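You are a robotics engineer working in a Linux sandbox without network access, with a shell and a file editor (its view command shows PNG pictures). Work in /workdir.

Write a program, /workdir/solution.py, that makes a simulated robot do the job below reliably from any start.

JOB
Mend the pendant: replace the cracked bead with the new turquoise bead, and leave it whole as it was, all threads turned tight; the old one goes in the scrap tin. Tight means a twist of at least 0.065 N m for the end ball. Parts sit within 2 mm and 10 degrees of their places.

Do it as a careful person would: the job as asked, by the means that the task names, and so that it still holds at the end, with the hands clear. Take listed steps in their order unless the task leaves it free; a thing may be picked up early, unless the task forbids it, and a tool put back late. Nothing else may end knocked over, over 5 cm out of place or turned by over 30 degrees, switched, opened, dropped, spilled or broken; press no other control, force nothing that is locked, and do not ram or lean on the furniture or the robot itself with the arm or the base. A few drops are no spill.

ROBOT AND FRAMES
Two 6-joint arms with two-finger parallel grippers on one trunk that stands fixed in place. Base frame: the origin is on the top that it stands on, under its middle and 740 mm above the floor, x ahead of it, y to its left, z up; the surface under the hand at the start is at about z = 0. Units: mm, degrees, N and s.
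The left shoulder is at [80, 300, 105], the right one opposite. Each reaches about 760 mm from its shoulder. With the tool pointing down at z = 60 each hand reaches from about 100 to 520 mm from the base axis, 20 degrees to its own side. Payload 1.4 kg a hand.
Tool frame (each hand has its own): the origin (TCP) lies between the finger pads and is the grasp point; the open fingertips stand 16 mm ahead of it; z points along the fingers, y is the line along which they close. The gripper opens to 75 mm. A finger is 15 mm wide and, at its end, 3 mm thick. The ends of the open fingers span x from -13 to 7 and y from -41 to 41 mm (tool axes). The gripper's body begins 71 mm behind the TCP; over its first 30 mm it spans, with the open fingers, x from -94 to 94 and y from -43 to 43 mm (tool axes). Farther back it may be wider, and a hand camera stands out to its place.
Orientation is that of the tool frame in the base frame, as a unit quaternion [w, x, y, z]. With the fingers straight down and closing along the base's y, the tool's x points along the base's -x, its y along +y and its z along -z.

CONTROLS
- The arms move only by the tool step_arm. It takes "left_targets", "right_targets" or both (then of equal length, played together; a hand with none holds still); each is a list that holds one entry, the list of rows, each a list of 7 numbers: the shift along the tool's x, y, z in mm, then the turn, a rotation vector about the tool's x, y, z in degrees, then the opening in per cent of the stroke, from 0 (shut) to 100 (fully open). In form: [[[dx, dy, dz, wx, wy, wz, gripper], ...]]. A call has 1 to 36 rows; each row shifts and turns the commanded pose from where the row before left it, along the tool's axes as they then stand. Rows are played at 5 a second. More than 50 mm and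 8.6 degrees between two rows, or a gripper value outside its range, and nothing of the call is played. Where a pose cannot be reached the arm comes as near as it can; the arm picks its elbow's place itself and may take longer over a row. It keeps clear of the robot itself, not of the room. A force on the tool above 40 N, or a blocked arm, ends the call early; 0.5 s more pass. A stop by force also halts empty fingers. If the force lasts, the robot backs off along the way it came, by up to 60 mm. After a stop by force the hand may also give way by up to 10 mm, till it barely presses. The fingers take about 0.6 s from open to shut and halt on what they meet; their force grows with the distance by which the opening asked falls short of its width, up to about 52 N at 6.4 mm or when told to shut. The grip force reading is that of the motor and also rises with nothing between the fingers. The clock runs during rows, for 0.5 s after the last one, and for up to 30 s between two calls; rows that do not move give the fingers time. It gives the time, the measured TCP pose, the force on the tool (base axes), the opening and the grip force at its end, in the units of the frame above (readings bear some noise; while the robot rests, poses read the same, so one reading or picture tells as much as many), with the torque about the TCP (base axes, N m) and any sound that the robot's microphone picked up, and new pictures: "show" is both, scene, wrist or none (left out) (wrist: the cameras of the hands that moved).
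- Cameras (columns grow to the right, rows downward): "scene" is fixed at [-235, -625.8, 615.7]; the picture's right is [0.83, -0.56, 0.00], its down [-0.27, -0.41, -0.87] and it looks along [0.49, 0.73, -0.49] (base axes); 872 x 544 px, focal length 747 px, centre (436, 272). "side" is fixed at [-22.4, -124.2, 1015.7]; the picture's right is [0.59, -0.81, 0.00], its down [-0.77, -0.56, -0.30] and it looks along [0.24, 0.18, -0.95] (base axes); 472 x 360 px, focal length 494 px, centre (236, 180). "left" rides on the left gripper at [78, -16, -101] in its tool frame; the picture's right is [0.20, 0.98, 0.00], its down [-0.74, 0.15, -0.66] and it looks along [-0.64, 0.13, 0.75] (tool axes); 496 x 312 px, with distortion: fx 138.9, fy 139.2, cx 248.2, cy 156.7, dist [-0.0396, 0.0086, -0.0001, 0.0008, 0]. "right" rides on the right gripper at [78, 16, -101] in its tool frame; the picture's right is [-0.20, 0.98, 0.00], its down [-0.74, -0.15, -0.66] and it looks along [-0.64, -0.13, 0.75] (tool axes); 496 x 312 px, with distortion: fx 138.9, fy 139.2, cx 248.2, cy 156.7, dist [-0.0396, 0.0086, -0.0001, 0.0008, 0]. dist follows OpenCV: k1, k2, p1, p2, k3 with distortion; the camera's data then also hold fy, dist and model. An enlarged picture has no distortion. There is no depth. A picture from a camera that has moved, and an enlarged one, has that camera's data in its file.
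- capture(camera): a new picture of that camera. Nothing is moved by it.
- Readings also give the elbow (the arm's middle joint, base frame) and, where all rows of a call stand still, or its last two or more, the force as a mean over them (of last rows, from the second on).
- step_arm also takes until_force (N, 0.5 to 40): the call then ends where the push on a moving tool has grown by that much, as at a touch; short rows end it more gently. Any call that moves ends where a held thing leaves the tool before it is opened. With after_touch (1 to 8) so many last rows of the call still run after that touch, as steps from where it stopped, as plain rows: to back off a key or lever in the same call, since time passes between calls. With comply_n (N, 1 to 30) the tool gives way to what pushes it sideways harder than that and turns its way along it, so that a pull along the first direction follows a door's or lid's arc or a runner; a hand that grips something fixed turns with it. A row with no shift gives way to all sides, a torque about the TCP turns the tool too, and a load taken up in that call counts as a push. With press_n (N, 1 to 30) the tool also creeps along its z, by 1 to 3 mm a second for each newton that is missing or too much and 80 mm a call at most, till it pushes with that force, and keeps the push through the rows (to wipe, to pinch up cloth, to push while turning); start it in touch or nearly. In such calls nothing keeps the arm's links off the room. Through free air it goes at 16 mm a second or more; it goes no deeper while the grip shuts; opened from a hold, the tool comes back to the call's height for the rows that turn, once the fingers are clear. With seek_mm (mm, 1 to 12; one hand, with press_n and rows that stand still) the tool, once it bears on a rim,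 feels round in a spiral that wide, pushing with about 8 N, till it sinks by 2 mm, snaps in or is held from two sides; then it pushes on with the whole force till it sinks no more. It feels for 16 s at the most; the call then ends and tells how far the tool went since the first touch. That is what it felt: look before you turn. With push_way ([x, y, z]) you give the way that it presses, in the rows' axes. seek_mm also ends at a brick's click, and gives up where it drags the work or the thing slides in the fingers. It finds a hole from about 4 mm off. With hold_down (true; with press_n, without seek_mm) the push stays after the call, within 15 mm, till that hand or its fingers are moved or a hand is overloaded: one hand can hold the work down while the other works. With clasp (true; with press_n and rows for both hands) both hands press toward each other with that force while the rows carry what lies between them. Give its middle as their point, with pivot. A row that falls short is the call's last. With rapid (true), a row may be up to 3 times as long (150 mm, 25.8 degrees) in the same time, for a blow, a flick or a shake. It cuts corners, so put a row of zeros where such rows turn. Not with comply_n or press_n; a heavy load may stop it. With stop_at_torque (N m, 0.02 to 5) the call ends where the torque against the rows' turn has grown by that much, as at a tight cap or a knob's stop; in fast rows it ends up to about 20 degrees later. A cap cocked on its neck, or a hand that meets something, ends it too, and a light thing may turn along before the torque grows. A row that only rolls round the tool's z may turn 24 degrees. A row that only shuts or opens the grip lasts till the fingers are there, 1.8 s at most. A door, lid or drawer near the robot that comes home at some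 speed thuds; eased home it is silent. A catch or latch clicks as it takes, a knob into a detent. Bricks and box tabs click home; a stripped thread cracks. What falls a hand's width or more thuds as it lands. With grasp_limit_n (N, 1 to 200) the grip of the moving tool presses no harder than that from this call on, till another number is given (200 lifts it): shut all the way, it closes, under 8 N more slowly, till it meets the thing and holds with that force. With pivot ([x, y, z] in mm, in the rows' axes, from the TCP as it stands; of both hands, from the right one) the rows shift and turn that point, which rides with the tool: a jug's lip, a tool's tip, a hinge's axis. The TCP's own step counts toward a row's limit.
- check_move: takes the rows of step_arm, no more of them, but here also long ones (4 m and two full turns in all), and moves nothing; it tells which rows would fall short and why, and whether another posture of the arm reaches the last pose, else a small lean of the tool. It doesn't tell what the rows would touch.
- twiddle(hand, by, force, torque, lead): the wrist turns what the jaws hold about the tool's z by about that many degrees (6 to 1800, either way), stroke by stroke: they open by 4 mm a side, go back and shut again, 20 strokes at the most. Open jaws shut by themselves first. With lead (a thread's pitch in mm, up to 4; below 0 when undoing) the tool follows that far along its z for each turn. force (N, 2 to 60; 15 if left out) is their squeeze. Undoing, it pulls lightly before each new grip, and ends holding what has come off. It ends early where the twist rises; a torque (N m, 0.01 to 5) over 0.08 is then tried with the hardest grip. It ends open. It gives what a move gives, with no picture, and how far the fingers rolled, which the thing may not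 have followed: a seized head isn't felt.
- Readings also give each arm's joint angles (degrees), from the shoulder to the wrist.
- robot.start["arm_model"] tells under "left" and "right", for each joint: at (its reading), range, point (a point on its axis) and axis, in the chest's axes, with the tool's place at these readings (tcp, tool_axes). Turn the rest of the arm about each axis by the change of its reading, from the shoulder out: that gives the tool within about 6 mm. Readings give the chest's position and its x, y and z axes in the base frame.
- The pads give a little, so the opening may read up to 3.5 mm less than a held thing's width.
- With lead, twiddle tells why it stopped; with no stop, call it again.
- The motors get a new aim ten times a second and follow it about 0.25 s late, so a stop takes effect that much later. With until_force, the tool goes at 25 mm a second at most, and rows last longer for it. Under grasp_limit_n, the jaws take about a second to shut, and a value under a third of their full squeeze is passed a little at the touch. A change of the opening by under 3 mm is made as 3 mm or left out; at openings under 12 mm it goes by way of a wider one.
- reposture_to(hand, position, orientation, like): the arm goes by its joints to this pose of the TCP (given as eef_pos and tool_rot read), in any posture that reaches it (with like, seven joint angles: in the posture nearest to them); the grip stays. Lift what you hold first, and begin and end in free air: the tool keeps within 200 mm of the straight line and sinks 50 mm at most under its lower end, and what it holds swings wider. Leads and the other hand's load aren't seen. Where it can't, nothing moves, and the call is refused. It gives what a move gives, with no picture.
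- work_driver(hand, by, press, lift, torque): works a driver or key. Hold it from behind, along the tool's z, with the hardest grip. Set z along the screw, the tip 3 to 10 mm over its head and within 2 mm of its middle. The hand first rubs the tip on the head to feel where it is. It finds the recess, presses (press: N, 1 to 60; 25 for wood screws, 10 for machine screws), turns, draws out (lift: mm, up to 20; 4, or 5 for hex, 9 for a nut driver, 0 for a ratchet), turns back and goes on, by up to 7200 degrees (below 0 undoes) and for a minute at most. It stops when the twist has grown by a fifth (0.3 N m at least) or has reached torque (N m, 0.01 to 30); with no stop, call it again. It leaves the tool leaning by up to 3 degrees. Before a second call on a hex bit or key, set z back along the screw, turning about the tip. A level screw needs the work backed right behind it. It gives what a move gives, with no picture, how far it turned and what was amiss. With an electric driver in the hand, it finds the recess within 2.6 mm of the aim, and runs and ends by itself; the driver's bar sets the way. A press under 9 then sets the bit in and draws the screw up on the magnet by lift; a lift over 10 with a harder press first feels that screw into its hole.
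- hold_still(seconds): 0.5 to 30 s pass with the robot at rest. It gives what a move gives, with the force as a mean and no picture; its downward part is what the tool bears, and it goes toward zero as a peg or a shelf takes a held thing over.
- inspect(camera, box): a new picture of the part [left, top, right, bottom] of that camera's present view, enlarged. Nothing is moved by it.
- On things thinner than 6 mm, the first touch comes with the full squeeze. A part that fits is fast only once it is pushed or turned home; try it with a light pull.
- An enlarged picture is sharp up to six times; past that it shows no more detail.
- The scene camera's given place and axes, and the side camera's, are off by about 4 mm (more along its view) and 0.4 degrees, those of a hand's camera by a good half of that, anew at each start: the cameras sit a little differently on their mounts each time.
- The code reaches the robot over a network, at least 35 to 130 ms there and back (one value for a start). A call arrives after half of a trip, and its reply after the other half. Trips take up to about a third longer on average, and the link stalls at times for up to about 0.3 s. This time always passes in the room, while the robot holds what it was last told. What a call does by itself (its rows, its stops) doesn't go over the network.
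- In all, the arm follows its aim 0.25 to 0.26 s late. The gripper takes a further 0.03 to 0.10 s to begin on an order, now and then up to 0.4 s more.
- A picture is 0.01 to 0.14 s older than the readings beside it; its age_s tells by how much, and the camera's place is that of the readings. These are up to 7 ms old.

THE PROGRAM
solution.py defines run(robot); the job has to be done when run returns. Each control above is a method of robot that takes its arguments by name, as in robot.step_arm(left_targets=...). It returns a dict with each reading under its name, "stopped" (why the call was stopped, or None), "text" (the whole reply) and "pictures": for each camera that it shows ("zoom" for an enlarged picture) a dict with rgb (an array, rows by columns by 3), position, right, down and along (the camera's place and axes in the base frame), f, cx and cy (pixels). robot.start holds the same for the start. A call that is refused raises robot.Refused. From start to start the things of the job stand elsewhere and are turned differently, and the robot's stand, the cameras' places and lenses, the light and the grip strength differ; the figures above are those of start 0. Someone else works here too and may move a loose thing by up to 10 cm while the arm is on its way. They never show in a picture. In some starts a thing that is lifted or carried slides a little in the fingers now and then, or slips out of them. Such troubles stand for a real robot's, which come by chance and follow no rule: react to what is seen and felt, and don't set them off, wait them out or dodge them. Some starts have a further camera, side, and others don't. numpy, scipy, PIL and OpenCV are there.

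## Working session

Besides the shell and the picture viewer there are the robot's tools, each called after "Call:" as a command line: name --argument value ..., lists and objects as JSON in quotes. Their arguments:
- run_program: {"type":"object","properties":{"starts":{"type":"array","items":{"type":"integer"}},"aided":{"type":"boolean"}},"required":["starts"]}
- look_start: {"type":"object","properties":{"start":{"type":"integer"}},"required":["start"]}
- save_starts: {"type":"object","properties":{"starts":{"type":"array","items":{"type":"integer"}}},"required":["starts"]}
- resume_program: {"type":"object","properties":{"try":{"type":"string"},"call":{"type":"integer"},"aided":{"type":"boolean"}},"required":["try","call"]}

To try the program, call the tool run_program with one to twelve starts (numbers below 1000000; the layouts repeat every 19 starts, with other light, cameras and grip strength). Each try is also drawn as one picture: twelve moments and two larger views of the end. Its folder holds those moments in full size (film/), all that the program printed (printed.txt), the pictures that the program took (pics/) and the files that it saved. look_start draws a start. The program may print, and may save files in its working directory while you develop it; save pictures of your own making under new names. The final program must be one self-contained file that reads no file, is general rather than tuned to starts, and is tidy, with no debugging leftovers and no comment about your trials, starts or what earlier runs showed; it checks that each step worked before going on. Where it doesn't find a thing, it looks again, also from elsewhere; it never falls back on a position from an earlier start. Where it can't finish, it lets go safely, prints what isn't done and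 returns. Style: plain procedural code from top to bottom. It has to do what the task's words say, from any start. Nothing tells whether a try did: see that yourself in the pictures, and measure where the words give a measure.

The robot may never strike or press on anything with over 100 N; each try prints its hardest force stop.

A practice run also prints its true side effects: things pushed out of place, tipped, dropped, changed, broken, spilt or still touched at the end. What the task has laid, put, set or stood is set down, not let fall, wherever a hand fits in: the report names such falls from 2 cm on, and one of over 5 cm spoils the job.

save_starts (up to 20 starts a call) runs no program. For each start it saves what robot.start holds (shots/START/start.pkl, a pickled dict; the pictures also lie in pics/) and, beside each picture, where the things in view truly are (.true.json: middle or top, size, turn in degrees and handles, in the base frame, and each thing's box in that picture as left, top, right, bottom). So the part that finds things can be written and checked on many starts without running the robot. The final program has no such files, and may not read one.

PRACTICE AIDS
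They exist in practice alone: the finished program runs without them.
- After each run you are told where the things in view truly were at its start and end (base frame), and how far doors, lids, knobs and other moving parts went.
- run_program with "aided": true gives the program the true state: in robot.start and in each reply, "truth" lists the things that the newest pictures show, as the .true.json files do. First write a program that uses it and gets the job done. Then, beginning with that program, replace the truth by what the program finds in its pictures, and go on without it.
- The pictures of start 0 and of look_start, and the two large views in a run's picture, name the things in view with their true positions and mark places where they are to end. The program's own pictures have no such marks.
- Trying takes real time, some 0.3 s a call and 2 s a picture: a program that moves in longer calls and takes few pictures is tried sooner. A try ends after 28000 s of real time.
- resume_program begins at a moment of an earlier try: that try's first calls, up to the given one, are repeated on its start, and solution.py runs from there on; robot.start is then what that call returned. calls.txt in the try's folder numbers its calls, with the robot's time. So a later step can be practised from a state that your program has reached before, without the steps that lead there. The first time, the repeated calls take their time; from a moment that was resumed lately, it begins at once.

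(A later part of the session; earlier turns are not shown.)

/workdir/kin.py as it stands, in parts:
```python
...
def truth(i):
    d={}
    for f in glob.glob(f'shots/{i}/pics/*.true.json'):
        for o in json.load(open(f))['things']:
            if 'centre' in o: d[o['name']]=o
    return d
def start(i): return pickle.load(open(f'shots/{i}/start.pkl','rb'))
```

```bash
cd /workdir && cat src/e_plan.py src/f_look.py
```

```text
# ---------------------------------------------------------------- keeping clear of things

TRAVEL_HEIGHT = 172.0


def rod(start, end, radius):
    """A rod as a row of spheres: x, y, z and radius."""
    count = int(length(np.subtract(end, start)) / 12) + 2
    return np.c_[np.linspace(start, end, count), np.full(count, radius)]


def obstacles(job, arm, goal=(0.0, 0.0)):
    """What the hand must keep clear of, apart from the parts at its goal."""
    other = job.arms["left" if arm.side == "right" else "right"]
    other_tool, other_axes = tool_pose(other)
    spheres = [rod([0, 0, 0], [0, 0, 60], 48), rod([0, 0, 60], [-90, 0, 400], 28),
               rod(other_tool, other_tool - 250 * other_axes[:, 2], 100)]
    for each in job.arms.values():
        spheres.append(rod(above(each.points[0], 0), above(each.points[0], 105), 52))
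    spheres.append(rod(above(other.points[0], 105), other.reply[other.side + "_elbow"], 45))
    pendant = job.pendant
    spheres += [rod(above(pendant, 20), above(pendant, 30), 30),
                np.c_[above(pendant, 0) + ring(48, 5, 24), np.full(24, 10)]]
    if length(pendant - goal[:2]) > 1:
        spheres.append(rod(above(pendant, 50), above(pendant, 122), 12))
    spheres += [np.r_[centre, part.radius] for part, centre in job.lying.items() if length(centre[:2] - goal[:2]) > 1]
    for place, points in ((job.leaflet, on_leaflet(np.arange(-210, 211, 14), np.arange(0, 304, 15))),
                          (job.tray, frame(68, 58, 11, 30)), (job.tin, np.vstack([ring(r, 16, 60) for r in (44, 58)]))):
        if place is not None:
            spheres.append(np.c_[placed(points, place), np.full(len(points), 2.0)])
    return np.vstack(spheres)


def clearance(arm, spheres, position, axes, gap):
    """The hand's least distance from the obstacles; boxes stand for its fingers, camera and wrist."""
    half = gap / 2
    boxes = np.array([[-14, 7, half + 5, 6, 16], [-30, 8, half + 14, -15, 6], [-55, 9, half + 22, -32, -15],
                      [-96, 10, max(half + 32, 48), -80, -32], [0, 100, 35, -122, -82], [-80, -8, 36, -300, -80]])
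    low, high = boxes[:, [0, 2, 3]] * [1, -1, 1], boxes[:, [1, 2, 4]]
    local = ((spheres[:, :3] - position) @ axes)[:, None]
    to_boxes = length(np.maximum(np.maximum(low - local, local - high), 0)).min(axis=1)
    wrist = position + axes @ [-44, 0, -160]
    to_motor = length(spheres[:, :3] - wrist - 65 * unit(above(wrist - arm.points[0], 0))) - 42
    return (np.minimum(to_boxes, to_motor) - spheres[:, 3]).min()


def reach_miss(arm, position, axes):
    swing = (bearing(arm, position) - bearing(arm, arm.tcp)) * arm.axes[0][2]
    return inverse(arm, position, axes, arm.at + np.eye(6)[0] * swing)[1]


def choose_grip(job, arm, point, depth, gap, leans=range(0, 36, 5)):
    """The roll and lean with which the hand best gets at a point from above, and how much room it has there."""
    spheres = obstacles(job, arm, point)
    best = (np.inf, 0.0, leans[0], -1.0)
    for lean in leans:
        for roll in np.arange(-90.0, 91.0, 15.0):
            axes = hand_axes(arm, point, roll, lean)
            position = point - depth * axes[:, 2]
            room = min(clearance(arm, spheres, position + UP * rise, axes, gap) + rise / 8 for rise in (0, 30, 60))
            cost = 2 * lean + 0.1 * abs(roll) + 40 * np.exp(-room / 10) + 200 * (room < 2)
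            if cost < best[0] and max(reach_miss(arm, position + UP * rise, axes) for rise in (-4, 35)) < 0.5:
                best = (cost, roll, lean, room)
    return best[1:]


def travel(job, arm, position, roll=0.0, lean=0.0):
    """Go to a pose by the simplest way that is clear: straight, over the top, or drawn in toward the foot."""
    start, start_axes = tool_pose(arm)
    local = hand_axes(arm, start).T @ start_axes
    here = np.r_[start, np.degrees(np.arctan2(-local[0, 1], local[1, 1])), np.degrees(np.arcsin(local[2, 0]))]
    there = np.r_[position, roll, lean]
    high = [np.r_[end[:2], max(end[2], TRAVEL_HEIGHT), end[3:]] for end in (here, there)]
    routes = [[here, np.r_[there[:2], max(here[2], there[2]), there[3:]], there] if here[2] > there[2] else
              [here, np.r_[here[:2], there[2], here[3:]], there], [here, *high, there]]
    for radius, swing in grid([260, 200], [0, -12, 12]):
        angle = np.radians(bearing(arm, start) + swing)
        inner = np.r_[arm.points[0][:2] + radius * np.array([np.cos(angle), np.sin(angle)]), TRAVEL_HEIGHT, here[3], 0]
        routes.append([here, inner, high[1], there])
    spheres, choices = obstacles(job, arm), []
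    for route in routes:
        steps = []
        for first, second in zip(route, route[1:]):
            count = int(np.ceil(max(length(second[:3] - first[:3]) / 16, np.abs(second - first)[3:].max() / 3.5)))
            steps += [first + share * (second - first) for share in eased(count + 1)] if count else []
        poses = [(step[:3], hand_axes(arm, step, *step[3:])) for step in steps or [there]]
        rooms = np.array([clearance(arm, spheres, *pose, arm.gap) for pose in [(start, start_axes)] + poses])
        wanted = np.minimum(min(rooms[0], 40.0), rooms[-1]) if job.calibrated else min(rooms[0], 45.0, rooms[-1])
        choices.append((min(rooms.min() - min(wanted, 14.0 if job.calibrated else 45.0) + 2, 0.0), poses))
    poses = max(choices, key=lambda choice: choice[0])[1]
    follow(arm, joint_path(arm, poses))


# ---------------------------------------------------------------- looking at the work

TABLE_MIDDLE = np.array([300.0, 0.0])


def pin(job, height):
    return above(job.pendant, height)


def centre_of(job, part):
    return pin(job, part.seat) if part in job.stack else job.lying[part]


def measure_stack(job, arm, parts, spread):
    blocks = [(held_centre(arm), arm.held.radius + 1.0)] if arm.held else []
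    blocks += [(pin(job, part.seat + 1.0), part.radius + 1.0) for part in job.stack if part.seat > parts[-1].seat]
    return measure(arm, parts, pin(job, np.mean([part.seat for part in parts])), spread, blocks)


def beads(job):
    return [part for part in job.stack if part is not BALL]


def sight_pendant(job, arm, spread=(3.0, 4.0)):
    """Measure the beads on the pin where they are expected, and correct the pendant's place."""
    fit = measure_stack(job, arm, beads(job), spread)
    if not fit:
        job.unsure.add("pendant")
        raise Setback("the pendant isn't where it was")
    job.pendant = at_height(fit, np.mean([part.seat for part in beads(job)]))[:2]


def sight_part(job, arm, part, spread):
    if part in job.stack:
        return sight_pendant(job, arm, spread)
    fit = measure(arm, [part], job.lying[part], spread)
    if not fit:
        job.unsure.add(part)
        raise Setback("the %s isn't where it was" % part.name)
    job.lying[part] = at_height(fit, job.lying[part][2])
    return fit


def before_leaflet(job, places, margin):
    """Which places are at least so far from the ground that the leaflet stands on."""
    across, behind, _ = ((np.c_[places[:, :2], 0 * places[:, 0]] - above(job.leaflet, 0))
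                         @ rotation(UP * job.leaflet[2])).T
    return (behind < -margin) | (np.abs(across) > 210 + margin)


def floor_at(job, place):
    inside = np.abs((above(place, 0) - above(job.tray, 0)) @ rotation(UP * job.tray[2]))[:2] < [70, 60]
    return TRAY_FLOOR if inside.all() else TIN_FLOOR if length(place[:2] - job.tin[:2]) < 45 else 0.0


def view_over(job, arm, place, roll=0.0):
    """A wide view of a place, from as nearly over it as there is room."""
    outward, spheres = unit(above(place[:2] - arm.points[0][:2], 0)), obstacles(job, arm)
    for back in sorted(range(-160, 400, 20), key=lambda back: abs(back - 25)):
        position = above(place, TRAVEL_HEIGHT) - back * outward
        axes = hand_axes(arm, position, roll)
        if clearance(arm, spheres, position, axes, arm.gap) > 20 and reach_miss(arm, position, axes) < 15:
            travel(job, arm, position, roll)
            break
    view = hand_picture(arm)
    if arm.gains is None:
        arm.gains = wood_gains(view)
    return view


def lookouts(last):
    """Where to look for a thing, and with what roll: at its last place, then all over the table."""
    spots = sorted(grid([120, 280, 440], [-240, 0, 240]), key=lambda spot: length(spot - last[:2]))
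    return [(last, roll) for roll in (0, 90, -90)] + [(spot, 0) for spot in spots]


def first_look(job, robot):
    """Find the pendant and the leaflet roughly, and pick the nearer arm."""
    job.views = [fixed_picture(robot.start["pictures"][name]) for name in ("scene", "side")
                 if name in robot.start["pictures"]]
    job.pendant = search(job, job.views[:1], pendant_pattern(job.stack), TABLE_MIDDLE, 450, 5)[0][:2]

    def faces_pendant(places):
        front = placed(np.array([[0.0, -1.0, 0.0]]), places * [0, 0, 1])[:, 0, :2]
        return (front * unit(job.pendant - places[:, :2])).sum(axis=1) > 0.3

    job.leaflet = search(job, job.views, LEAFLET, TABLE_MIDDLE, 450, 16, np.arange(0, 360, 6.0), faces_pendant)[0]
    return job.arms["left" if job.pendant[1] > 0 else "right"]


def find_pendant(job, arm):
    last = job.pendant
    for place, roll in lookouts(last):
        view = view_over(job, arm, place, roll)
        found, score = search(job, [view], pendant_pattern(job.stack), place, 160, 4,
                              allowed=lambda places: before_leaflet(job, places, 20))
        job.pendant, parts = found[:2], beads(job)[-2:]
        fit = score > 0.2 and measure_stack(job, arm, parts, (9.0, 16.0))
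        SAY('pendant', found, score, bool(fit))
        if fit:
            return view, parts, fit
        job.pendant = last
    raise Setback("the pendant is nowhere to be seen")


def get_bearings(job, arm):
    """Find the pendant and look at it from several sides, to calibrate the arm and its camera there."""
    view, parts, fit = find_pendant(job, arm)
    job.first_sight, arm.sightings, views, fingers = job.pendant, [], [view], []
    note_sighting(job, arm, parts, fit)
    if not job.calibrated:
        measure_friction(arm)
    outward = unit(above(job.pendant - arm.points[0][:2], 0))
    for back, height, roll in ((15, 168, 0), (5, 162, -95), (0, 160, -20), (0, 160, 95), (0, 158, 20)):
        travel(job, arm, pin(job, height) - back * outward, roll)
        parts = beads(job) if job.ball_loose else job.stack
        fit = measure_stack(job, arm, parts, (7.0, 8.0))
        if fit:
            note_sighting(job, arm, parts, fit)
        if not job.calibrated:
            position, axes = tool_pose(arm)
            fingers.append(hand_picture(arm, position + axes @ [5.5, 0, 16], 4.5, nominal=True))
            views.append(hand_picture(arm))
    if len(arm.sightings) < 5 or not fit:
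        raise Setback("the pendant isn't where it was")
    if not job.calibrated:
        find_fingertips(arm, fingers)
        calibrate(job, arm)
        survey(job, job.views + [place_picture(arm, view) for view in views])
    job.calibrated = True
    job.unsure.discard("pendant")


def find_tray(job, views, around, reach):
    return search(job, views, TRAY, around, reach, 10, np.arange(0, 180, 10.0),
                  lambda places: before_leaflet(job, places, 50))


def survey(job, views):
    """Place the other things from all the views so far."""
    job.leaflet, s0 = search(job, views, LEAFLET, job.leaflet, 30, 5, job.leaflet[2] + np.arange(-8, 9, 2.0))
    job.tray, s1 = find_tray(job, views, TABLE_MIDDLE, 450)
    job.tin, s2 = search(job, views, TIN, TABLE_MIDDLE, 450, 8, allowed=lambda places: before_leaflet(job, places, 35))
    place, s3 = search(job, views, part_pattern(NEW), TABLE_MIDDLE, 450, 4,
                       allowed=lambda places: before_leaflet(job, places, 8))
    job.lying[NEW] = above(place, floor_at(job, place) + NEW.half)
    job.unsure.add(NEW)
    SAY('survey', job.leaflet, s0, job.tray, s1, job.tin, s2, place, s3, quiet=True)


def find_tin(job, arm):
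    for place, roll in lookouts(job.tin):
        found, score = search(job, [view_over(job, arm, place, roll)], TIN, place, 160, 5,
                              allowed=lambda places: before_leaflet(job, places, 35))
        SAY('tin', found, score, quiet=score > 0.55)
        if score > 0.4:
            job.tin = found
            return
    raise Setback("the scrap tin is nowhere to be seen")


def find_part(job, arm, part):
    """Look for a loose part by its colour, and try each likely spot for its outline."""
    last = job.lying.pop(part)
    for place, roll in lookouts(last):
        view = view_over(job, arm, place, roll)
        tray, score = find_tray(job, [view], job.tray, 130)
        SAY('tray', tray, score, quiet=True)
        if score > 0.3:
            job.tray = tray
        tried = [centre[:2] for centre in job.lying.values()] + [job.pendant]

        def allowed(places):
            return before_leaflet(job, places, 4) & (length(places[:, None, :2] - tried).min(axis=1) > 13)

        for _ in range(3):
            found, score = search(job, [view], part_pattern(part), place, 220, 3, allowed=allowed)
            centre = above(found, floor_at(job, found) + part.half)
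            fit = score > 0.25 and measure(arm, [part], centre, (9.0, 12.0))
            SAY('part', part.name, found, score, fit and fit.middle, quiet=bool(fit) and score > 0.6)
            if fit and abs(fit.middle[2] - centre[2]) < 20:
                job.lying[part] = at_height(fit, centre[2])
                job.unsure.discard(part)
                return
            tried.append(found[:2])
    job.lying[part] = last
    raise Setback("the %s is nowhere to be seen" % part.name)
```

```bash
cd /workdir && cat src/g_act.py src/h_job.py; cat dbg.py src/dbg.py 2>/dev/null
```

```text
# ---------------------------------------------------------------- taking and placing parts

BEAD_SQUEEZE = 25.0
BALL_SQUEEZE = 32.0
FINGERTIP = np.array([[7.0, 0.0, 16.0], [-7.0, 0.0, 16.0]])


def grip_depth(part):
    """How far ahead of the tool's origin a part's centre is held."""
    return 11.2 if part is BALL else 10.0


def open_gap(part):
    return 2 * part.radius + 14


def open_round(arm, part):
    arm.held = None
    set_fingers(arm, open_gap(part))


def close_on(arm, part, squeeze):
    set_fingers(arm, 0, grasp_limit_n=squeeze)
    if not -4.5 < arm.gap - 2 * part.radius < 1.5:
        open_round(arm, part)
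        raise Setback("the fingers missed the " + part.name)


def lift(arm, rise, pace):
    position, axes = tool_pose(arm)
    line_to(arm, position + UP * rise, axes, pace)


def note_hold(arm, part, centre, lean):
    """Measure where a part sits in the fingers, while its height is still known."""
    fit = measure(arm, [part], centre, (2.5, 0.0))
    position, axes = tool_pose(arm)
    arm.held, arm.hold, arm.lean = part, ((at_height(fit, centre[2]) if fit else centre) - position) @ axes, lean
    SAY('hold', part.name, arm.hold, 'expected', (centre - position) @ axes, 'size', fit and (fit.middle - position) @ axes, arm.gap)


def check_hold(arm):
    fit = measure(arm, [arm.held], held_centre(arm), (4.0, 0.0))
    position, axes = tool_pose(arm)
    now = fit and (at_height(fit, held_centre(arm)[2]) - position) @ axes
    SAY('check', arm.held.name, fit and now - arm.hold, 'size', fit and (fit.middle - position) @ axes, quiet=bool(fit) and length(now - arm.hold) < 0.6)


def take(job, arm, part):
    """Grip a part from above and lift it clear."""
    open_round(arm, part)
    centre = centre_of(job, part)
    roll, lean, room = choose_grip(job, arm, centre, grip_depth(part), arm.gap)
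    axes = hand_axes(arm, centre, roll, lean)
    behind = -grip_depth(part) * axes[:, 2]
    top = max(centre[2] + 25, PIN_TOP + 12) if part in job.stack else centre[2] + 32
    travel(job, arm, above(centre, top) + behind, roll, lean)
    for rise, spread in ((14.0, (9.0, 8.0)), (6.0, (3.0, 4.0))):
        sight_part(job, arm, part, spread)
        line_to(arm, centre_of(job, part) + UP * rise + behind, axes, 4.0)
    if part not in job.stack:
        feel(arm, -25, 5.0)
        relax(arm)
        position, tool_axes = tool_pose(arm)
        SAY('floor', (position + FINGERTIP @ tool_axes.T)[:, 2].min(), job.lying[part][2] - part.half)
        job.lying[part][2] = (position + FINGERTIP @ tool_axes.T)[:, 2].min() + part.half
        lift(arm, 6, 3.0)
        sight_part(job, arm, part, (4.0, 4.0))
    line_to(arm, centre_of(job, part) + behind, axes, 3.0)
    sight_part(job, arm, part, (2.0, 4.0))
    e = settle_at(arm, centre_of(job, part) + behind, axes, 0.7)
    SAY('take', part.name, roll, lean, round(room), 'e %.1f' % e, centre_of(job, part), quiet=True)
    close_on(arm, part, BEAD_SQUEEZE)
    note_hold(arm, part, centre_of(job, part), lean)
    if part in job.stack:
        job.stack.remove(part)
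        lift(arm, PIN_TOP + 12 + part.half - part.seat, 2.5)
    else:
        del job.lying[part]
        lift(arm, 30, 6.0)


def free_spot(job, arm):
    """A bare place on the table near the pendant, where the hand has room."""
    spheres = obstacles(job, arm)
    places = grid(np.arange(110, 520, 15), np.arange(-300, 301, 15), [0])
    room = length(places[:, None, :2] - spheres[spheres[:, 2] < 60, :2]).min(axis=1)
    reach = length(places[:, :2] - arm.points[0][:2])
    costs = length(places[:, :2] - job.pendant) - 3 * np.minimum(room, 55) + 0.5 * np.abs(reach - 300)
    allowed = (room > 30) & before_leaflet(job, places, 70) & (length(places[:, :2] - job.tray[:2]) > 80)
    for place in places[allowed][np.argsort(costs[allowed])]:
        if choose_grip(job, arm, above(place, 7), 11.0, 36.0, [arm.lean])[2] > 12:
            return place
    raise Setback("there is no free place on the table")


def hover_over(job, arm, place, floor):
    """Carry the held part to a little above a place; gives the tool's axes."""
    centre = above(place, floor + arm.held.half)
    roll, lean, room = choose_grip(job, arm, centre, arm.hold[2], open_gap(arm.held), [arm.lean])
    axes = hand_axes(arm, centre, roll, lean)
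    travel(job, arm, centre + UP * 35 - axes @ arm.hold, roll, lean)
    return axes


def put_down(job, arm, place, floor, axes):
    part, centre = arm.held, above(place, floor + arm.held.half)
    check_hold(arm)
    line_to(arm, centre + UP * 8 - axes @ arm.hold, axes, 5.0)
    feel(arm, -25, 5.0)
    relax(arm)
    SAY('down', part.name, held_centre(arm) - centre)
    job.lying[part] = held_centre(arm)
    open_round(arm, part)
    lift(arm, 30, 6.0)


def set_on_pin(job, arm, roll, depth):
    """Lower the held part until the pin is so deep in its hole."""
    part, axes = arm.held, hand_axes(arm, pin(job, 0), roll, arm.lean)
    touch = PIN_TOP + part.half
    travel(job, arm, pin(job, touch + 18) - axes @ arm.hold, roll, arm.lean)
    sight_pendant(job, arm, (6.0, 8.0))
    check_hold(arm)
    for aside in ([0, 0, 0], [1, 0, 0], [-1, 0, 0], [0, 1, 0], [0, -1, 0], [2, 0, 0], [-2, 0, 0]):
        line_to(arm, pin(job, touch + 3) + axes @ (aside - arm.hold), axes, 4.0)
        sight_pendant(job, arm)
        e = settle_at(arm, pin(job, touch + 3) + axes @ (aside - arm.hold), axes, 0.35)
        feel(arm, touch - 6 - held_centre(arm)[2])
        SAY('pin', part.name, aside, 'e %.1f' % e, (held_centre(arm) - pin(job, touch)) @ axes)
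        if held_centre(arm)[2] < touch - depth:
            return axes
        relax(arm)
        lift(arm, 5, 3.0)
    raise Setback("the %s doesn't go onto the pin" % part.name)


# ---------------------------------------------------------------- the thread

SWING = 100.0
TIGHT = 0.085


def stroke(arm, centre, rolls, lean, rise=0.0):
    """Turn the hand about the pin, from one roll to another."""
    poses = []
    for share in eased(int(abs(rolls[1] - rolls[0]) / 4.5) + 2):
        axes = hand_axes(arm, centre, rolls[0] + share * (rolls[1] - rolls[0]), lean)
        poses.append((centre + UP * rise * share - grip_depth(BALL) * axes[:, 2], axes))
    follow(arm, joint_path(arm, poses))


def stroke_lean(job, arm):
    """The least lean with which the wrist can swing both ways over the pin."""
    def cost(lean):
        return lean + 3 * max(reach_miss(arm, pin(job, 139), hand_axes(arm, pin(job, 0), roll, lean))
                              for roll in np.linspace(-SWING, SWING, 9))
    return min(np.arange(0.0, 11.0, 2.0), key=cost)


def reach_round_ball(job, arm, roll, lean):
    open_round(arm, BALL)
    axes = hand_axes(arm, pin(job, 0), roll, lean)
    travel(job, arm, pin(job, BALL.seat + 16) - grip_depth(BALL) * axes[:, 2], roll, lean)
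    sight_pendant(job, arm, (6.0, 8.0))


def grip_ball(job, arm, height, roll, lean, squeeze):
    """Take hold of the ball on its thread; the open fingers are round it already."""
    axes = hand_axes(arm, pin(job, 0), roll, lean)
    sight_pendant(job, arm)
    target = pin(job, height) - grip_depth(BALL) * axes[:, 2]
    line_to(arm, target, axes, 3.0)
    e = settle_at(arm, target, axes, 0.7)
    close_on(arm, BALL, squeeze)
    SAY('grip', 'e %.1f' % e, tool_pose(arm)[0] - target, arm.gap, 'h', height, quiet=True)


def unscrew_ball(job, arm):
    lean = stroke_lean(job, arm)
    reach_round_ball(job, arm, SWING, lean)
    job.ball_loose = True
    for count in range(16):
        height = BALL.seat + min(0.25 * count, 2.0)
        grip_ball(job, arm, height, SWING, lean, BALL_SQUEEZE)
        depth = tool_pose(arm)[0][2] - height
        stroke(arm, pin(job, height), (SWING, -SWING), lean, 0.6)
        position, axes = tool_pose(arm)
        free = feel(arm, 5)
        SAY('stroke', count, position - pin(job, height + 11.2), free, tool_pose(arm)[0] - position, quiet=not free)
        if free:
            job.stack.remove(BALL)
            position, axes = tool_pose(arm)
            arm.held, arm.hold = BALL, np.array([0.0, 0.0, depth])
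            lift(arm, 12, 4.0)
            note_hold(arm, BALL, held_centre(arm), lean)
            return
        relax(arm)
        stroke(arm, pin(job, height + 0.3), (-SWING, 12 - SWING), lean)
        open_round(arm, BALL)
        stroke(arm, pin(job, height + 2.5), (12 - SWING, SWING), lean)
    raise Setback("the end ball doesn't come off")


def start_thread(job, arm):
    """Set the ball on the pin and turn it until it withstands a pull."""
    lean = arm.lean
    set_on_pin(job, arm, -SWING, 1.2)
    relax(arm)
    centre = pin(job, tool_pose(arm)[0][2] - grip_depth(BALL))
    stroke(arm, centre, (-SWING, SWING), lean, -1.5)
    relax(arm)
    SAY('started', held_centre(arm) - pin(job, BALL.seat), quiet=True)
    if feel(arm, 5):
        lift(arm, 10, 4.0)
        raise Setback("the end ball's thread hasn't caught")
    relax(arm)
    job.stack.append(BALL)
    open_round(arm, BALL)
    lift(arm, 12, 4.0)


def tighten_ball(job, arm):
    """Turn on until the fingers, whose squeeze limits the twist, slip round the ball at more than is asked."""
    lean, tight = stroke_lean(job, arm), 0
    reach_round_ball(job, arm, -SWING, lean)
    for count in range(16):
        height = BALL.seat + max(1.8 - 0.27 * count, 0.0)
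        grip_ball(job, arm, height, -SWING, lean, BALL_SQUEEZE + 3 * max(count - 9, 0))
        rolls, twists = np.r_[-SWING, np.linspace(-80, 0, 11) + (0 if tight else SWING)], []
        for ends in zip(rolls, rolls[1:]):
            stroke(arm, pin(job, height - 0.3), ends, lean)
            twists.append(-arm.reply[arm.side + "_torque"][2] * -1)
        tight += np.mean(twists) > TIGHT
        SAY('screw', count, np.mean(twists), tool_pose(arm)[0] - pin(job, height + 11.2), arm.gap, arm.reply[arm.side + "_grip_force"], TR(arm.robot, 'end', 'pen'), quiet=count < 6)
        relax(arm)
        open_round(arm, BALL)
        if tight == 2:
            lift(arm, 20, 4.0)
            return
        stroke(arm, pin(job, height + 2.5), (rolls[-1], -SWING), lean)
    raise Setback("the end ball doesn't get tight")


# ---------------------------------------------------------------- the job

def get(job, arm, part):
    """Have a part in the fingers, wherever it is now."""
    if arm.held is part:
        return
    if part in job.unsure:
        find_part(job, arm, part)
    if part is BALL and part in job.stack:
        unscrew_ball(job, arm)
    else:
        take(job, arm, part)


def set_aside(job, arm, part):
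    get(job, arm, part)
    place = free_spot(job, arm)
    put_down(job, arm, place, 0.0, hover_over(job, arm, place, 0.0))


def scrap(job, arm, part):
    get(job, arm, part)
    find_tin(job, arm)
    axes = hover_over(job, arm, job.tin, TIN_FLOOR)
    place, score = search(job, [hand_picture(arm)], TIN, job.tin, 40, 3)
    SAY('tin again', place - job.tin, score)
    if score < 0.3 or length(place - job.tin) > 15:
        raise Setback("the scrap tin isn't where it was")
    job.tin = place
    put_down(job, arm, job.tin, TIN_FLOOR, axes)


def thread_on(job, arm, part):
    if part in job.stack:
        return
    get(job, arm, part)
    roll = choose_grip(job, arm, pin(job, part.seat), arm.hold[2], open_gap(part), [arm.lean])[0]
    axes = set_on_pin(job, arm, roll, 4.0)
    line_to(arm, above(held_centre(arm), part.seat + 3) - axes @ arm.hold, axes, 2.5)
    feel(arm, -10)
    relax(arm)
    SAY('seat', part.name, held_centre(arm) - pin(job, part.seat))
    job.stack.append(part)
    open_round(arm, part)
    lift(arm, PIN_TOP + 12 - part.seat, 5.0)


def screw_on(job, arm, part):
    if part not in job.stack:
        get(job, arm, part)
        start_thread(job, arm)
    tighten_ball(job, arm)


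def recover(job, arm):
    """After a setback: note what was dropped, and get the hand clear."""
    if arm.held and arm.gap < 2 * arm.held.radius - 3 or arm.held and "left the" in job.why:
        job.lying[arm.held] = above(held_centre(arm), arm.held.half)
        job.unsure.add(arm.held)
        open_round(arm, arm.held)
    relax(arm)
    lift(arm, max(TRAVEL_HEIGHT - 20 - tool_pose(arm)[0][2], 1.0), 6.0)


def run(robot):
    job = SimpleNamespace(
        arms={side: make_arm(robot, side) for side in ("left", "right")}, stack=[ONYX, SPACER, CRACKED, AMBER, BALL],
        lying={}, unsure={"pendant"}, leaflet=None, tray=None, tin=None, calibrated=False, ball_loose=False)
    arm = first_look(job, robot)
    steps = [(set_aside, BALL), (set_aside, AMBER), (scrap, CRACKED), (thread_on, NEW), (thread_on, AMBER),
             (screw_on, BALL)]
    for step, part in steps:
        for attempt in range(4):
            try:
                if attempt:
                    recover(job, arm)
                if "pendant" in job.unsure:
                    get_bearings(job, arm)
                step(job, arm, part)
                break
            except Setback as setback:
                job.why = str(setback)
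                SAY("Setback:", setback, arm.reply['time'], arm.gap, tool_pose(arm)[0], TR(robot, part.name[:3]))
        else:
            print("Not done:", step.__name__, part.name)
            return
    lift(arm, 30, 6.0)
import pickle
np.set_printoptions(precision=2,suppress=True,linewidth=200)
DBG=[0]
def DEBUG(picture,parts,points,edges,match,tint):
    im=picture.rgb.copy()
    for u in edges: cv2.circle(im,(int(u[0]),int(u[1])),1,(255,0,0),-1)
    cv2.putText(im,f'{DBG[0]} {parts[-1].name} m{match:.2f} t{tint:.2f} n{len(points)}',(4,300),0,.6,(255,255,0),2)
    cv2.imwrite(f'fit{DBG[0]:03d}.png',im[:,:,::-1]); DBG[0]+=1
def TR(robot,*names):
    if 'truth' not in robot.start: return ''
    r=robot.capture(camera='scene'); T={t['name']:t for t in r.get('truth',[]) if 'centre' in t}
    return ' '.join(f"{k[:5]}{tuple(map(int,v['centre']))}y{int(v['yaw'])}t{v['tilt']}" for k,v in T.items() if k[:3] in names)
def ST(arm): r=arm.reply; return f"F{r[arm.side+'_ft_force']} Tz{r[arm.side+'_torque'][2]} gap{arm.gap} g{r[arm.side+'_grip_force']}"
_play=play_aims; LOG=open('moves.txt','w') if __import__('os').getcwd()!='/workdir' else None
def play_aims(arm,aims,passed=(),**o):
    import inspect as I
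    try: _play(arm,aims,passed,**o)
    finally:
        r=arm.reply; who='<'.join(f.function for f in I.stack()[1:5] if f.function not in ('follow','run'))
        ex=[l[:150] for l in r['text'].split('\n') if not l.startswith(('left_','right_','chest','time','truth','left joints','right joints'))]
        a=forward(arm,aims[-1]+arm.offset)[0]; p=tool_pose(arm)[0]
        print(r['time'],who,len(aims)-1,'p',p,'aim-p',a-p,'slack',arm.slack,'j6 %.0f'%arm.motors[5],ST(arm),ex or '',file=LOG,flush=True)
def SAY(*a,quiet=False):
    a=[round(float(x),2) if isinstance(x,float) else x for x in a]
    print('##',*a,file=LOG,flush=True)
    if not quiet: print(*a)
def FEEL(arm,sent,gone): print('   feel sent %.1f gone %.1f'%(sent,gone),ST(arm),file=LOG,flush=True)
```

```bash
cd /workdir && ls runs | tail -8; ls runs/024_start3 | head -30; cat runs/024_start3/printed.txt | cut -c1-260 | head -50; cat ml.sh mont.py fm.py
```

```text
022_start2
022_start5
023_start2
023_start5
024_start0
024_start1
024_start3
024_start6
calls.txt
film
film.png
fit000.png
fit001.png
fit002.png
fit003.png
fit004.png
fit005.png
fit006.png
fit007.png
fit008.png
fit009.png
fit010.png
fit011.png
fit012.png
fit013.png
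fit014.png
fit015.png
fit016.png
fit017.png
fit018.png
fit019.png
fit020.png
fit021.png
fit022.png
fit023.png
fit024.png
fit025.png
fit026.png
pendant [184.25 -45.5    0.  ] 0.51 True
stroke 7 [1.18 0.07 1.55] True [-0.89 -0.97  6.64]
hold end ball [ 0.46  0.82 10.39] expected [-0.   -0.   10.41] size [-1.3   0.44 12.87] 12.2
check end ball [-0.54 -0.97  0.  ] size [-7.17 -1.78 20.34]
down end ball [-1.48 -2.73  3.31]
hold amber bead [-0.44 -0.04  8.9 ] expected [-0.48  0.1   8.9 ] size [-1.34 -0.25 10.15] 17.8
down amber bead [-2.01 -1.81  0.33]
hold cracked bead [ 0.51 -0.18  9.77] expected [ 0.48 -0.16  9.77] size [-0.79 -0.48 11.61] 21.5
tin again [-6.25  2.    0.  ] 0.67
down cracked bead [-4.54 -4.77 -1.24]
floor 125.16 0.0
Setback: the turquoise bead isn't where it was 442.5 36.3 [194.37 157.27 150.4 ] turqu(188, 163, 16)y-21t0
floor 130.36 -0.0
Setback: the turquoise bead isn't where it was 475.4 36.3 [194.89 158.66 165.52] turqu(188, 163, 16)y-21t0
floor 127.58 0.0
Setback: the turquoise bead isn't where it was 508.2 36.3 [195.33 157.31 161.29] turqu(188, 163, 16)y-21t0
floor 127.16 0.0
Setback: the turquoise bead isn't where it was 545.0 36.3 [194.9  157.08 151.96] turqu(188, 163, 16)y-21t0
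Not done: thread_on turquoise bead
# ml.sh run from to  : moves log between two patterns
sed -n "/$2/,/$3/p" runs/$1/moves.txt | grep -v "feel sent" | sed 's/<<module>//; s/<_run_code//; s/  */ /g; s/\[ /[/g' | cut -c1-190
import sys,glob,cv2,numpy as np,os
# usage: mont.py rundir cols width pattern-or-numbers...
d=sys.argv[1]; d=sorted(glob.glob('runs/*'))[-1] if d=='last' else (d if os.path.isdir(d) else sorted(glob.glob(f'runs/{d}*'))[-1])
cols=int(sys.argv[2]); W=int(sys.argv[3]); fs=[]
for a in sys.argv[4:]:
    if '-' in a:
        lo,hi=map(int,a.split('-'))
        for n in range(lo,hi+1): fs+=sorted(glob.glob(f'{d}/pics/{n:03d}_*.png'))
    else: fs+=sorted(glob.glob(f'{d}/pics/{int(a):03d}_*.png'))
H=int(W*312/496); ims=[]
for f in fs:
    im=cv2.imread(f); s=min(W/im.shape[1],H/im.shape[0]); im=cv2.resize(im,None,fx=s,fy=s,interpolation=cv2.INTER_AREA if s<1 else cv2.INTER_CUBIC)
    o=np.zeros((H,W,3),np.uint8); o[:im.shape[0],:im.shape[1]]=im[:H,:W]; cv2.putText(o,os.path.basename(f)[:-4],(4,16),0,.5,(0,255,255),1); ims.append(o)
while len(ims)%cols: ims.append(ims[0]*0)
cv2.imwrite('tmp/a.png',np.vstack([np.hstack(ims[k:k+cols]) for k in range(0,len(ims),cols)]))
import sys,glob,cv2,numpy as np,os
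# usage: fm.py rundir cols crop(0/1) lo-hi ...   montage of fitNNN.png
d=sys.argv[1]; d=sorted(glob.glob('runs/*'))[-1] if d=='last' else sorted(glob.glob(f'runs/{d}*'))[-1]
cols=int(sys.argv[2]); s=float(sys.argv[3]); fs=[]
for a in sys.argv[4:]:
    lo,hi=(map(int,a.split('-')) if '-' in a else (int(a),int(a)))
    fs+=[f for n in range(lo,hi+1) for f in glob.glob(f'{d}/fit{n:03d}.png')]
ims=[cv2.resize(cv2.imread(f),(int(496*s),int(312*s)),interpolation=cv2.INTER_AREA if s<1 else cv2.INTER_CUBIC) for f in fs]
while len(ims)%cols: ims.append(ims[0]*0)
cv2.imwrite('tmp/a.png',np.vstack([np.hstack(ims[k:k+cols]) for k in range(0,len(ims),cols)]))
```

```bash
cd /workdir && grep -n "##" runs/024_start3/moves.txt | cut -c1-220 | head -50; cat kin.py | head -30
```

```text
2:## pendant [184.25 -45.5    0.  ] 0.51 True
15:## survey [320.75  12.75 270.75] 2.61 [515.   303.75  92.5 ] 0.42 [ 208. -158.    0.] 0.68 [197.  168.5   0. ] 0.73
22:## grip e 0.7 [ 0.16 -0.11  0.01] 12.6 h 125.7
33:## stroke 0 [0.66 0.15 1.9 ] False [-0.52 -0.12  0.53]
44:## grip e 0.2 [ 0.27  0.21 -0.02] 12.6 h 125.95
55:## stroke 1 [1.15 0.03 2.2 ] False [-0.24  0.05  0.21]
65:## grip e 0.9 [ 0.69 -0.    0.63] 12.6 h 126.2
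76:## stroke 2 [0.99 0.15 2.26] False [-0.05 -0.53  0.37]
87:## grip e 2.0 [0.44 0.36 1.74] 12.6 h 126.45
98:## stroke 3 [1.18 0.12 3.59] False [-0.08 -0.31  0.36]
111:## grip e 1.2 [0.69 0.13 1.04] 12.6 h 126.7
122:## stroke 4 [1.   0.3  2.76] False [-0.55  0.06  0.29]
137:## grip e 0.5 [ 0.64 -0.01 -0.28] 12.6 h 126.95
148:## stroke 5 [0.98 0.7  1.88] False [-0.08 -0.32  0.28]
161:## grip e 0.5 [0.04 0.49 0.43] 12.6 h 127.2
172:## stroke 6 [1.42 0.18 2.16] False [-0.1  -0.38  0.36]
182:## grip e 0.8 [ 0.17  0.35 -0.79] 12.6 h 127.45
193:## stroke 7 [1.18 0.07 1.55] True [-0.89 -0.97  6.64]
195:## hold end ball [ 0.46  0.82 10.39] expected [-0.   -0.   10.41] size [-1.3   0.44 12.87] 12.2
198:## check end ball [-0.54 -0.97  0.  ] size [-7.17 -1.78 20.34]
217:## down end ball [-1.48 -2.73  3.31]
227:## take amber bead 0.0 0 46 e 1.2 [180.82 -41.94 112.  ]
229:## hold amber bead [-0.44 -0.04  8.9 ] expected [-0.48  0.1   8.9 ] size [-1.34 -0.25 10.15] 17.8
232:## check amber bead [-0.09 -0.05  0.  ] size [-0.75 -0.14  9.21]
255:## down amber bead [-2.01 -1.81  0.33]
267:## take cracked bead 0.0 0 28 e 0.6 [180.23 -41.75  94.5 ]
269:## hold cracked bead [ 0.51 -0.18  9.77] expected [ 0.48 -0.16  9.77] size [-0.79 -0.48 11.61] 21.5
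272:## tin [ 211.75 -164.25    0.  ] 0.69
274:## tin again [-6.25  2.    0.  ] 0.67
275:## check cracked bead [-0.32  0.07 -0.  ] size [0.78 0.02 8.95]
298:## down cracked bead [-4.54 -4.77 -1.24]
302:## tray [376.25 310.    15.  ] -0.02
303:## part turquoise bead [197.88 171.25   0.  ] 0.84 [200.34 171.41  11.01]
322:## floor 125.16 0.0
324:## Setback: the turquoise bead isn't where it was 442.5 36.3 [194.37 157.27 150.4 ] turqu(188, 163, 16)y-21t0
328:## tray [377.5 310.   22.5] -0.02
329:## part turquoise bead [198.15 171.72   0.  ] 0.84 [200.32 170.97  10.82]
350:## floor 130.36 -0.0
352:## Setback: the turquoise bead isn't where it was 475.4 36.3 [194.89 158.66 165.52] turqu(188, 163, 16)y-21t0
356:## tray [386.25 347.5   12.5 ] -0.02
357:## part turquoise bead [199.03 168.53   0.  ] 0.84 [203.11 177.3    3.31]
378:## floor 127.58 0.0
380:## Setback: the turquoise bead isn't where it was 508.2 36.3 [195.33 157.31 161.29] turqu(188, 163, 16)y-21t0
384:## tray [382.5 302.5  17.5] -0.01
385:## part turquoise bead [199.04 168.65   0.  ] 0.84 [200.06 170.49  10.73]
414:## floor 127.16 0.0
416:## Setback: the turquoise bead isn't where it was 545.0 36.3 [194.9  157.08 151.96] turqu(188, 163, 16)y-21t0
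import numpy as np, pickle, json, glob
from scipy.spatial.transform import Rotation as Rot
def quat(q): return Rot.from_quat([q[1],q[2],q[3],q[0]]).as_matrix()
def fk(model,q):
    p=np.array(model['tcp'],float); R=np.array(model['tool_axes'],float).T
    for j in (6,5,4,3,1,0):
        a=np.array(model['axis'][j]); a=a/np.linalg.norm(a); o=np.array(model['point'][j])
        M=Rot.from_rotvec(a*np.radians(q[j]-model['at'][j])).as_matrix()
        p=o+M@(p-o); R=M@R
    return p+[0,0,105],R
def truth(i):
    d={}
    for f in glob.glob(f'shots/{i}/pics/*.true.json'):
        for o in json.load(open(f))['things']:
            if 'centre' in o: d[o['name']]=o
    return d
def start(i): return pickle.load(open(f'shots/{i}/start.pkl','rb'))
```

```bash
cd /workdir && sed -n 300,330p runs/024_start3/moves.txt | cut -c1-330 | grep -v "feel sent" | head -16; python -c "
from kin import *
for i in range(19):
    t=truth(i); print(i, {k[:9]:(list(map(int,v['centre'][:2])),int(v['yaw'])) for k,v in t.items() if k[:3] in ('tur','scr','pen','tra','lea','par','bea','ins')})
print(truth(3).keys())"
```

```text
418.4 line_to<lift<put_down 7 p [ 200.6  -167.22   52.02] aim-p [1.34 2.71 2.96] slack [ 0.15 -0.33 -0.57  0.15 -0.14  0.18] j6 1 F[0.2, -0.2, -0.3] Tz0.02 gap36.3 g0.0 
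424.2 travel<view_over<find_part 26 p [166.8   70.12 173.36] aim-p [ 0.03  3.23 -2.89] slack [ 0.12  0.63 -0.28 -0.37 -0.2  -0.65] j6 0 F[-0.6, -1.8, -0.8] Tz0.0 gap36.3 g0.1 
## tray [376.25 310.    15.  ] -0.02
## part turquoise bead [197.88 171.25   0.  ] 0.84 [200.34 171.41  11.01]
425.7 set_fingers<open_round<take<get 2 p [166.8   70.12 173.36] aim-p [ 0.03  3.23 -2.89] slack [ 0.12  0.63 -0.28 -0.37 -0.2  -0.65] j6 0 F[0.0, -1.1, -0.2] Tz0.04 gap36.3 g0.1 
428.8 travel<take<get 23 p [192.66 158.05 174.27] aim-p [   8.5    13.81 -120.8 ] slack [-0.51 13.38  3.01 -4.17  1.37  7.55] j6 36 F[-0.7, -1.7, -1.6] Tz0.03 gap36.3 g0.1 ['right hand out of reach, approached as far as the arm can: row 11 (row 11: the arm would meet the other arm; short by 4.0 mm and 2.0 degrees)']
431.8 line_to<take<get 36 p [195.08 160.01 146.76] aim-p [   7.17   10.2  -114.03] slack [-0.53 11.93  4.09 -5.84  0.96  6.27] j6 37 F[-0.7, -1.8, -1.2] Tz0.04 gap36.3 g0.0 ['right hand out of reach, approached as far as the arm can: row 11 (row 11: the arm would meet the other arm; short by 3.0 mm and 0.0 degrees)']
432.6 line_to<take<get 1 p [195.05 159.91 146.97] aim-p [   7.26   10.4  -115.78] slack [-0.54 12.24  3.91 -5.8   0.97  6.34] j6 37 F[0.5, 1.4, 0.7] Tz0.03 gap36.3 g0.0 
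434.6 line_to<take<get 32 p [195.18 160.41 141.72] aim-p [   7.67    9.55 -118.52] slack [-0.61 11.36  6.16 -7.81  0.87  5.8 ] j6 38 F[0.2, 0.6, 0.8] Tz-0.01 gap36.3 g0.0 ['right hand out of reach, approached as far as the arm can: row 7 (row 7: the arm would meet the other arm; short by 3.0 mm and 0.0 degrees)']
435.6 feel<take<get 2 p [195.25 159.91 136.72] aim-p [ 3.09  0.43 -1.95] slack [-0.28  0.72 -0.86  0.38  0.23  0.35] j6 38 F[-0.9, 0.3, 0.0] Tz0.0 gap36.3 g0.0 
436.6 feel<take<get<thread_on 2 p [195.16 159.53 140.01] aim-p [ 3.21  0.9  -6.73] slack [-0.28  0.71  0.28 -0.46  0.22  0.35] j6 38 F[-0.6, -1.9, -1.5] Tz0.02 gap36.3 g0.0 
437.5 feel<take<get<thread_on 2 p [195.11 159.57 140.18] aim-p [ 3.29  0.94 -8.41] slack [-0.28  0.93  0.26 -0.44  0.25  0.35] j6 38 F[-0.2, -1.3, -0.7] Tz0.0 gap36.3 g0.0 
438.5 feel<take<get<thread_on 2 p [195.14 159.67 140.38] aim-p [  3.28   0.92 -10.12] slack [-0.28  1.1   0.33 -0.46  0.25  0.35] j6 38 F[-0.3, -1.5, -0.3] Tz-0.01 gap36.3 g0.2 
439.4 feel<take<get<thread_on 2 p [195.15 159.68 140.39] aim-p [  3.3    0.99 -11.62] slack [-0.28  1.29  0.33 -0.46  0.24  0.35] j6 38 F[-1.5, -1.9, -0.4] Tz0.01 gap36.3 g0.1 
440.4 feel<take<get<thread_on 2 p [195.15 159.68 140.39] aim-p [  3.32   1.06 -13.13] slack [-0.28  1.47  0.33 -0.46  0.24  0.35] j6 38 F[-0.1, -1.4, -1.0] Tz0.02 gap36.3 g0.1 
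441.1 relax<take<get<thread_on 1 p [194.88 158.78 142.44] aim-p [ 2.14  0.53 -4.89] slack [-0.21  0.78 -0.29  0.05  0.07  0.19] j6 38 F[0.1, 2.1, 0.5] Tz-0.03 gap36.3 g0.0 
0 {'pendant c': ([116, 39], -113), 'turquoise': ([262, 144], 157), 'bead tray': ([255, 193], -90), 'scrap tin': ([285, -114], -109), 'leaflet': ([517, -8], -95)}
1 {'pendant c': ([261, 102], -82), 'turquoise': ([216, 189], 40), 'bead tray': ([220, 240], -90), 'leaflet': ([425, 145], -93), 'scrap tin': ([207, -84], -97)}
2 {'pendant c': ([144, 61], -111), 'turquoise': ([242, 165], -121), 'bead tray': ([270, 190], -90), 'scrap tin': ([283, -64], -179), 'leaflet': ([513, -74], -106)}
3 {'pendant c': ([173, -44], -88), 'turquoise': ([188, 163], -21), 'scrap tin': ([200, -163], -97), 'bead tray': ([216, 143], -94), 'leaflet': ([411, 15], -89)}
4 {'pendant c': ([435, 160], 141), 'turquoise': ([582, 50], -84), 'leaflet': ([345, -162], -177), 'scrap tin': ([292, 59], 152), 'bead tray': ([587, 48], -171)}
5 {'pendant c': ([151, 97], -101), 'turquoise': ([211, 240], -111), 'leaflet': ([404, 185], -90), 'bead tray': ([206, 252], -83), 'scrap tin': ([174, -64], -107)}
6 {'pendant c': ([129, -28], -63), 'turquoise': ([319, 138], -6), 'scrap tin': ([223, -186], -60), 'bead tray': ([226, 129], -99), 'leaflet': ([460, -73], -91)}
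7 {'pendant c': ([251, 89], -110), 'turquoise': ([252, 246], -22), 'bead tray': ([254, 244], -74), 'leaflet': ([492, 111], -79), 'scrap tin': ([241, -67], -94)}
8 {'pendant c': ([172, -25], -103), 'turquoise': ([172, 136], -179), 'scrap tin': ([207, -170], -118), 'bead tray': ([214, 131], -94), 'leaflet': ([439, 6], -100)}
9 {'pendant c': ([109, 38], -76), 'turquoise': ([216, 139], 29), 'scrap tin': ([212, -123], -98), 'bead tray': ([189, 189], -91), 'leaflet': ([471, -80], -89)}
10 {'pendant c': ([81, -119], -86), 'turquoise': ([190, 90], 164), 'scrap tin': ([254, -228], -71), 'leaflet': ([447, -184], -88), 'bead tray': ([212, 78], -106)}
11 {'pendant c': ([214, 25], -109), 'turquoise': ([245, 187], -65), 'bead tray': ([275, 200], -109), 'scrap tin': ([307, -135], -76), 'leaflet': ([524, -67], -81)}
12 {'pendant c': ([260, 36], -97), 'turquoise': ([238, 196], 6), 'bead tray': ([232, 195], -102), 'scrap tin': ([268, -123], -102), 'leaflet': ([502, 30], -74)}
13 {'pendant c': ([146, 58], -69), 'turquoise': ([276, 240], 34), 'bead tray': ([252, 261], -102), 'leaflet': ([465, 126], -93), 'scrap tin': ([285, -42], -87)}
14 {'pendant c': ([119, 118], -71), 'turquoise': ([229, 318], -109), 'bead tray': ([270, 296], -96), 'leaflet': ([486, 2], -92), 'scrap tin': ([300, -5], -58)}
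15 {'pendant c': ([131, 69], -64), 'turquoise': ([238, 322], -5), 'bead tray': ([239, 277], -104), 'leaflet': ([480, 51], -85), 'scrap tin': ([264, -9], -73)}
16 {'pendant c': ([219, 51], -94), 'turquoise': ([288, 163], -134), 'bead tray': ([276, 198], -96), 'scrap tin': ([267, -67], -86), 'leaflet': ([503, 6], -103)}
17 {'pendant c': ([131, 76], -83), 'turquoise': ([238, 279], -142), 'bead tray': ([269, 250], -89), 'leaflet': ([505, -12], -106), 'scrap tin': ([276, -17], 72)}
18 {'pendant c': ([212, 41], -62), 'turquoise': ([242, 146], 72), 'bead tray': ([270, 190], -90), 'leaflet': ([485, 76], -101), 'scrap tin': ([257, -119], -114)}
dict_keys(['pendant clamp', 'onyx bead', 'spacer bead', 'turquoise bead', 'amber bead', 'end ball', 'cracked bead', 'scrap tin', 'bead tray', 'leaflet'])
```

View /workdir/runs/024_start3/film.png

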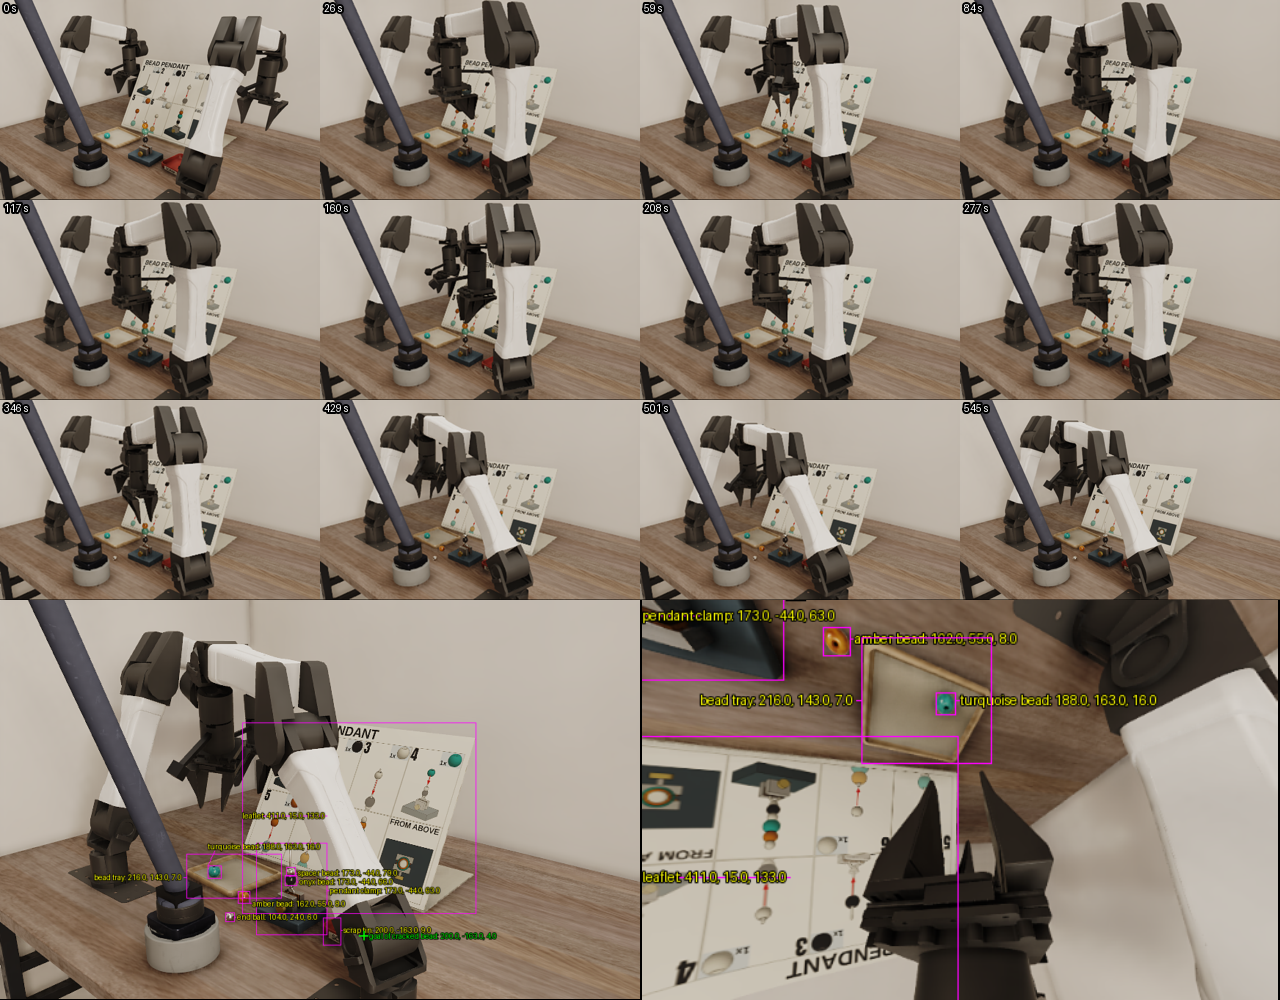

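```bash
cd /workdir && python -c "
import cv2,numpy as np
from kin import *
ims=[]
for i in (0,3,4,6,10,14):
    s=start(i); im=s['pictures']['scene']['rgb'][:,:,::-1].copy(); d=s['pictures']['scene']
    A=np.array([d['right'],d['down'],d['along']]).T
    for x in range(-200,900,100):
        for y in range(-700,900,100):
            l=(np.array([x,y,0])-d['position'])@A
            if l[2]>50:
                p=(int(d['cx']+d['f']*l[0]/l[2]),int(d['cy']+d['f']*l[1]/l[2])); cv2.circle(im,p,2,(0,255,255) if y%300 else (0,0,255),-1)
    ims.append(cv2.resize(im,None,fx=.75,fy=.75,interpolation=cv2.INTER_AREA)); print(i,list(s['pictures']))
cv2.imwrite('tmp/a.png',np.vstack([np.hstack(ims[k:k+2]) for k in (0,2,4)]))
print(start(0)['arm_model']['left']['range'])
"
```

```text
0 ['scene', 'right', 'left', 'side']
3 ['scene', 'right', 'left', 'side']
4 ['scene', 'right', 'left', 'side']
6 ['scene', 'right', 'left', 'side']
10 ['scene', 'right', 'left', 'side']
14 ['scene', 'right', 'left', 'side']
[[-148.0, 173.0], [-88.0, 118.0], [0.0, 0.0], [2.0, 175.0], [-88.0, 88.0], [2.0, 178.0], [-118.0, 118.0]]
```

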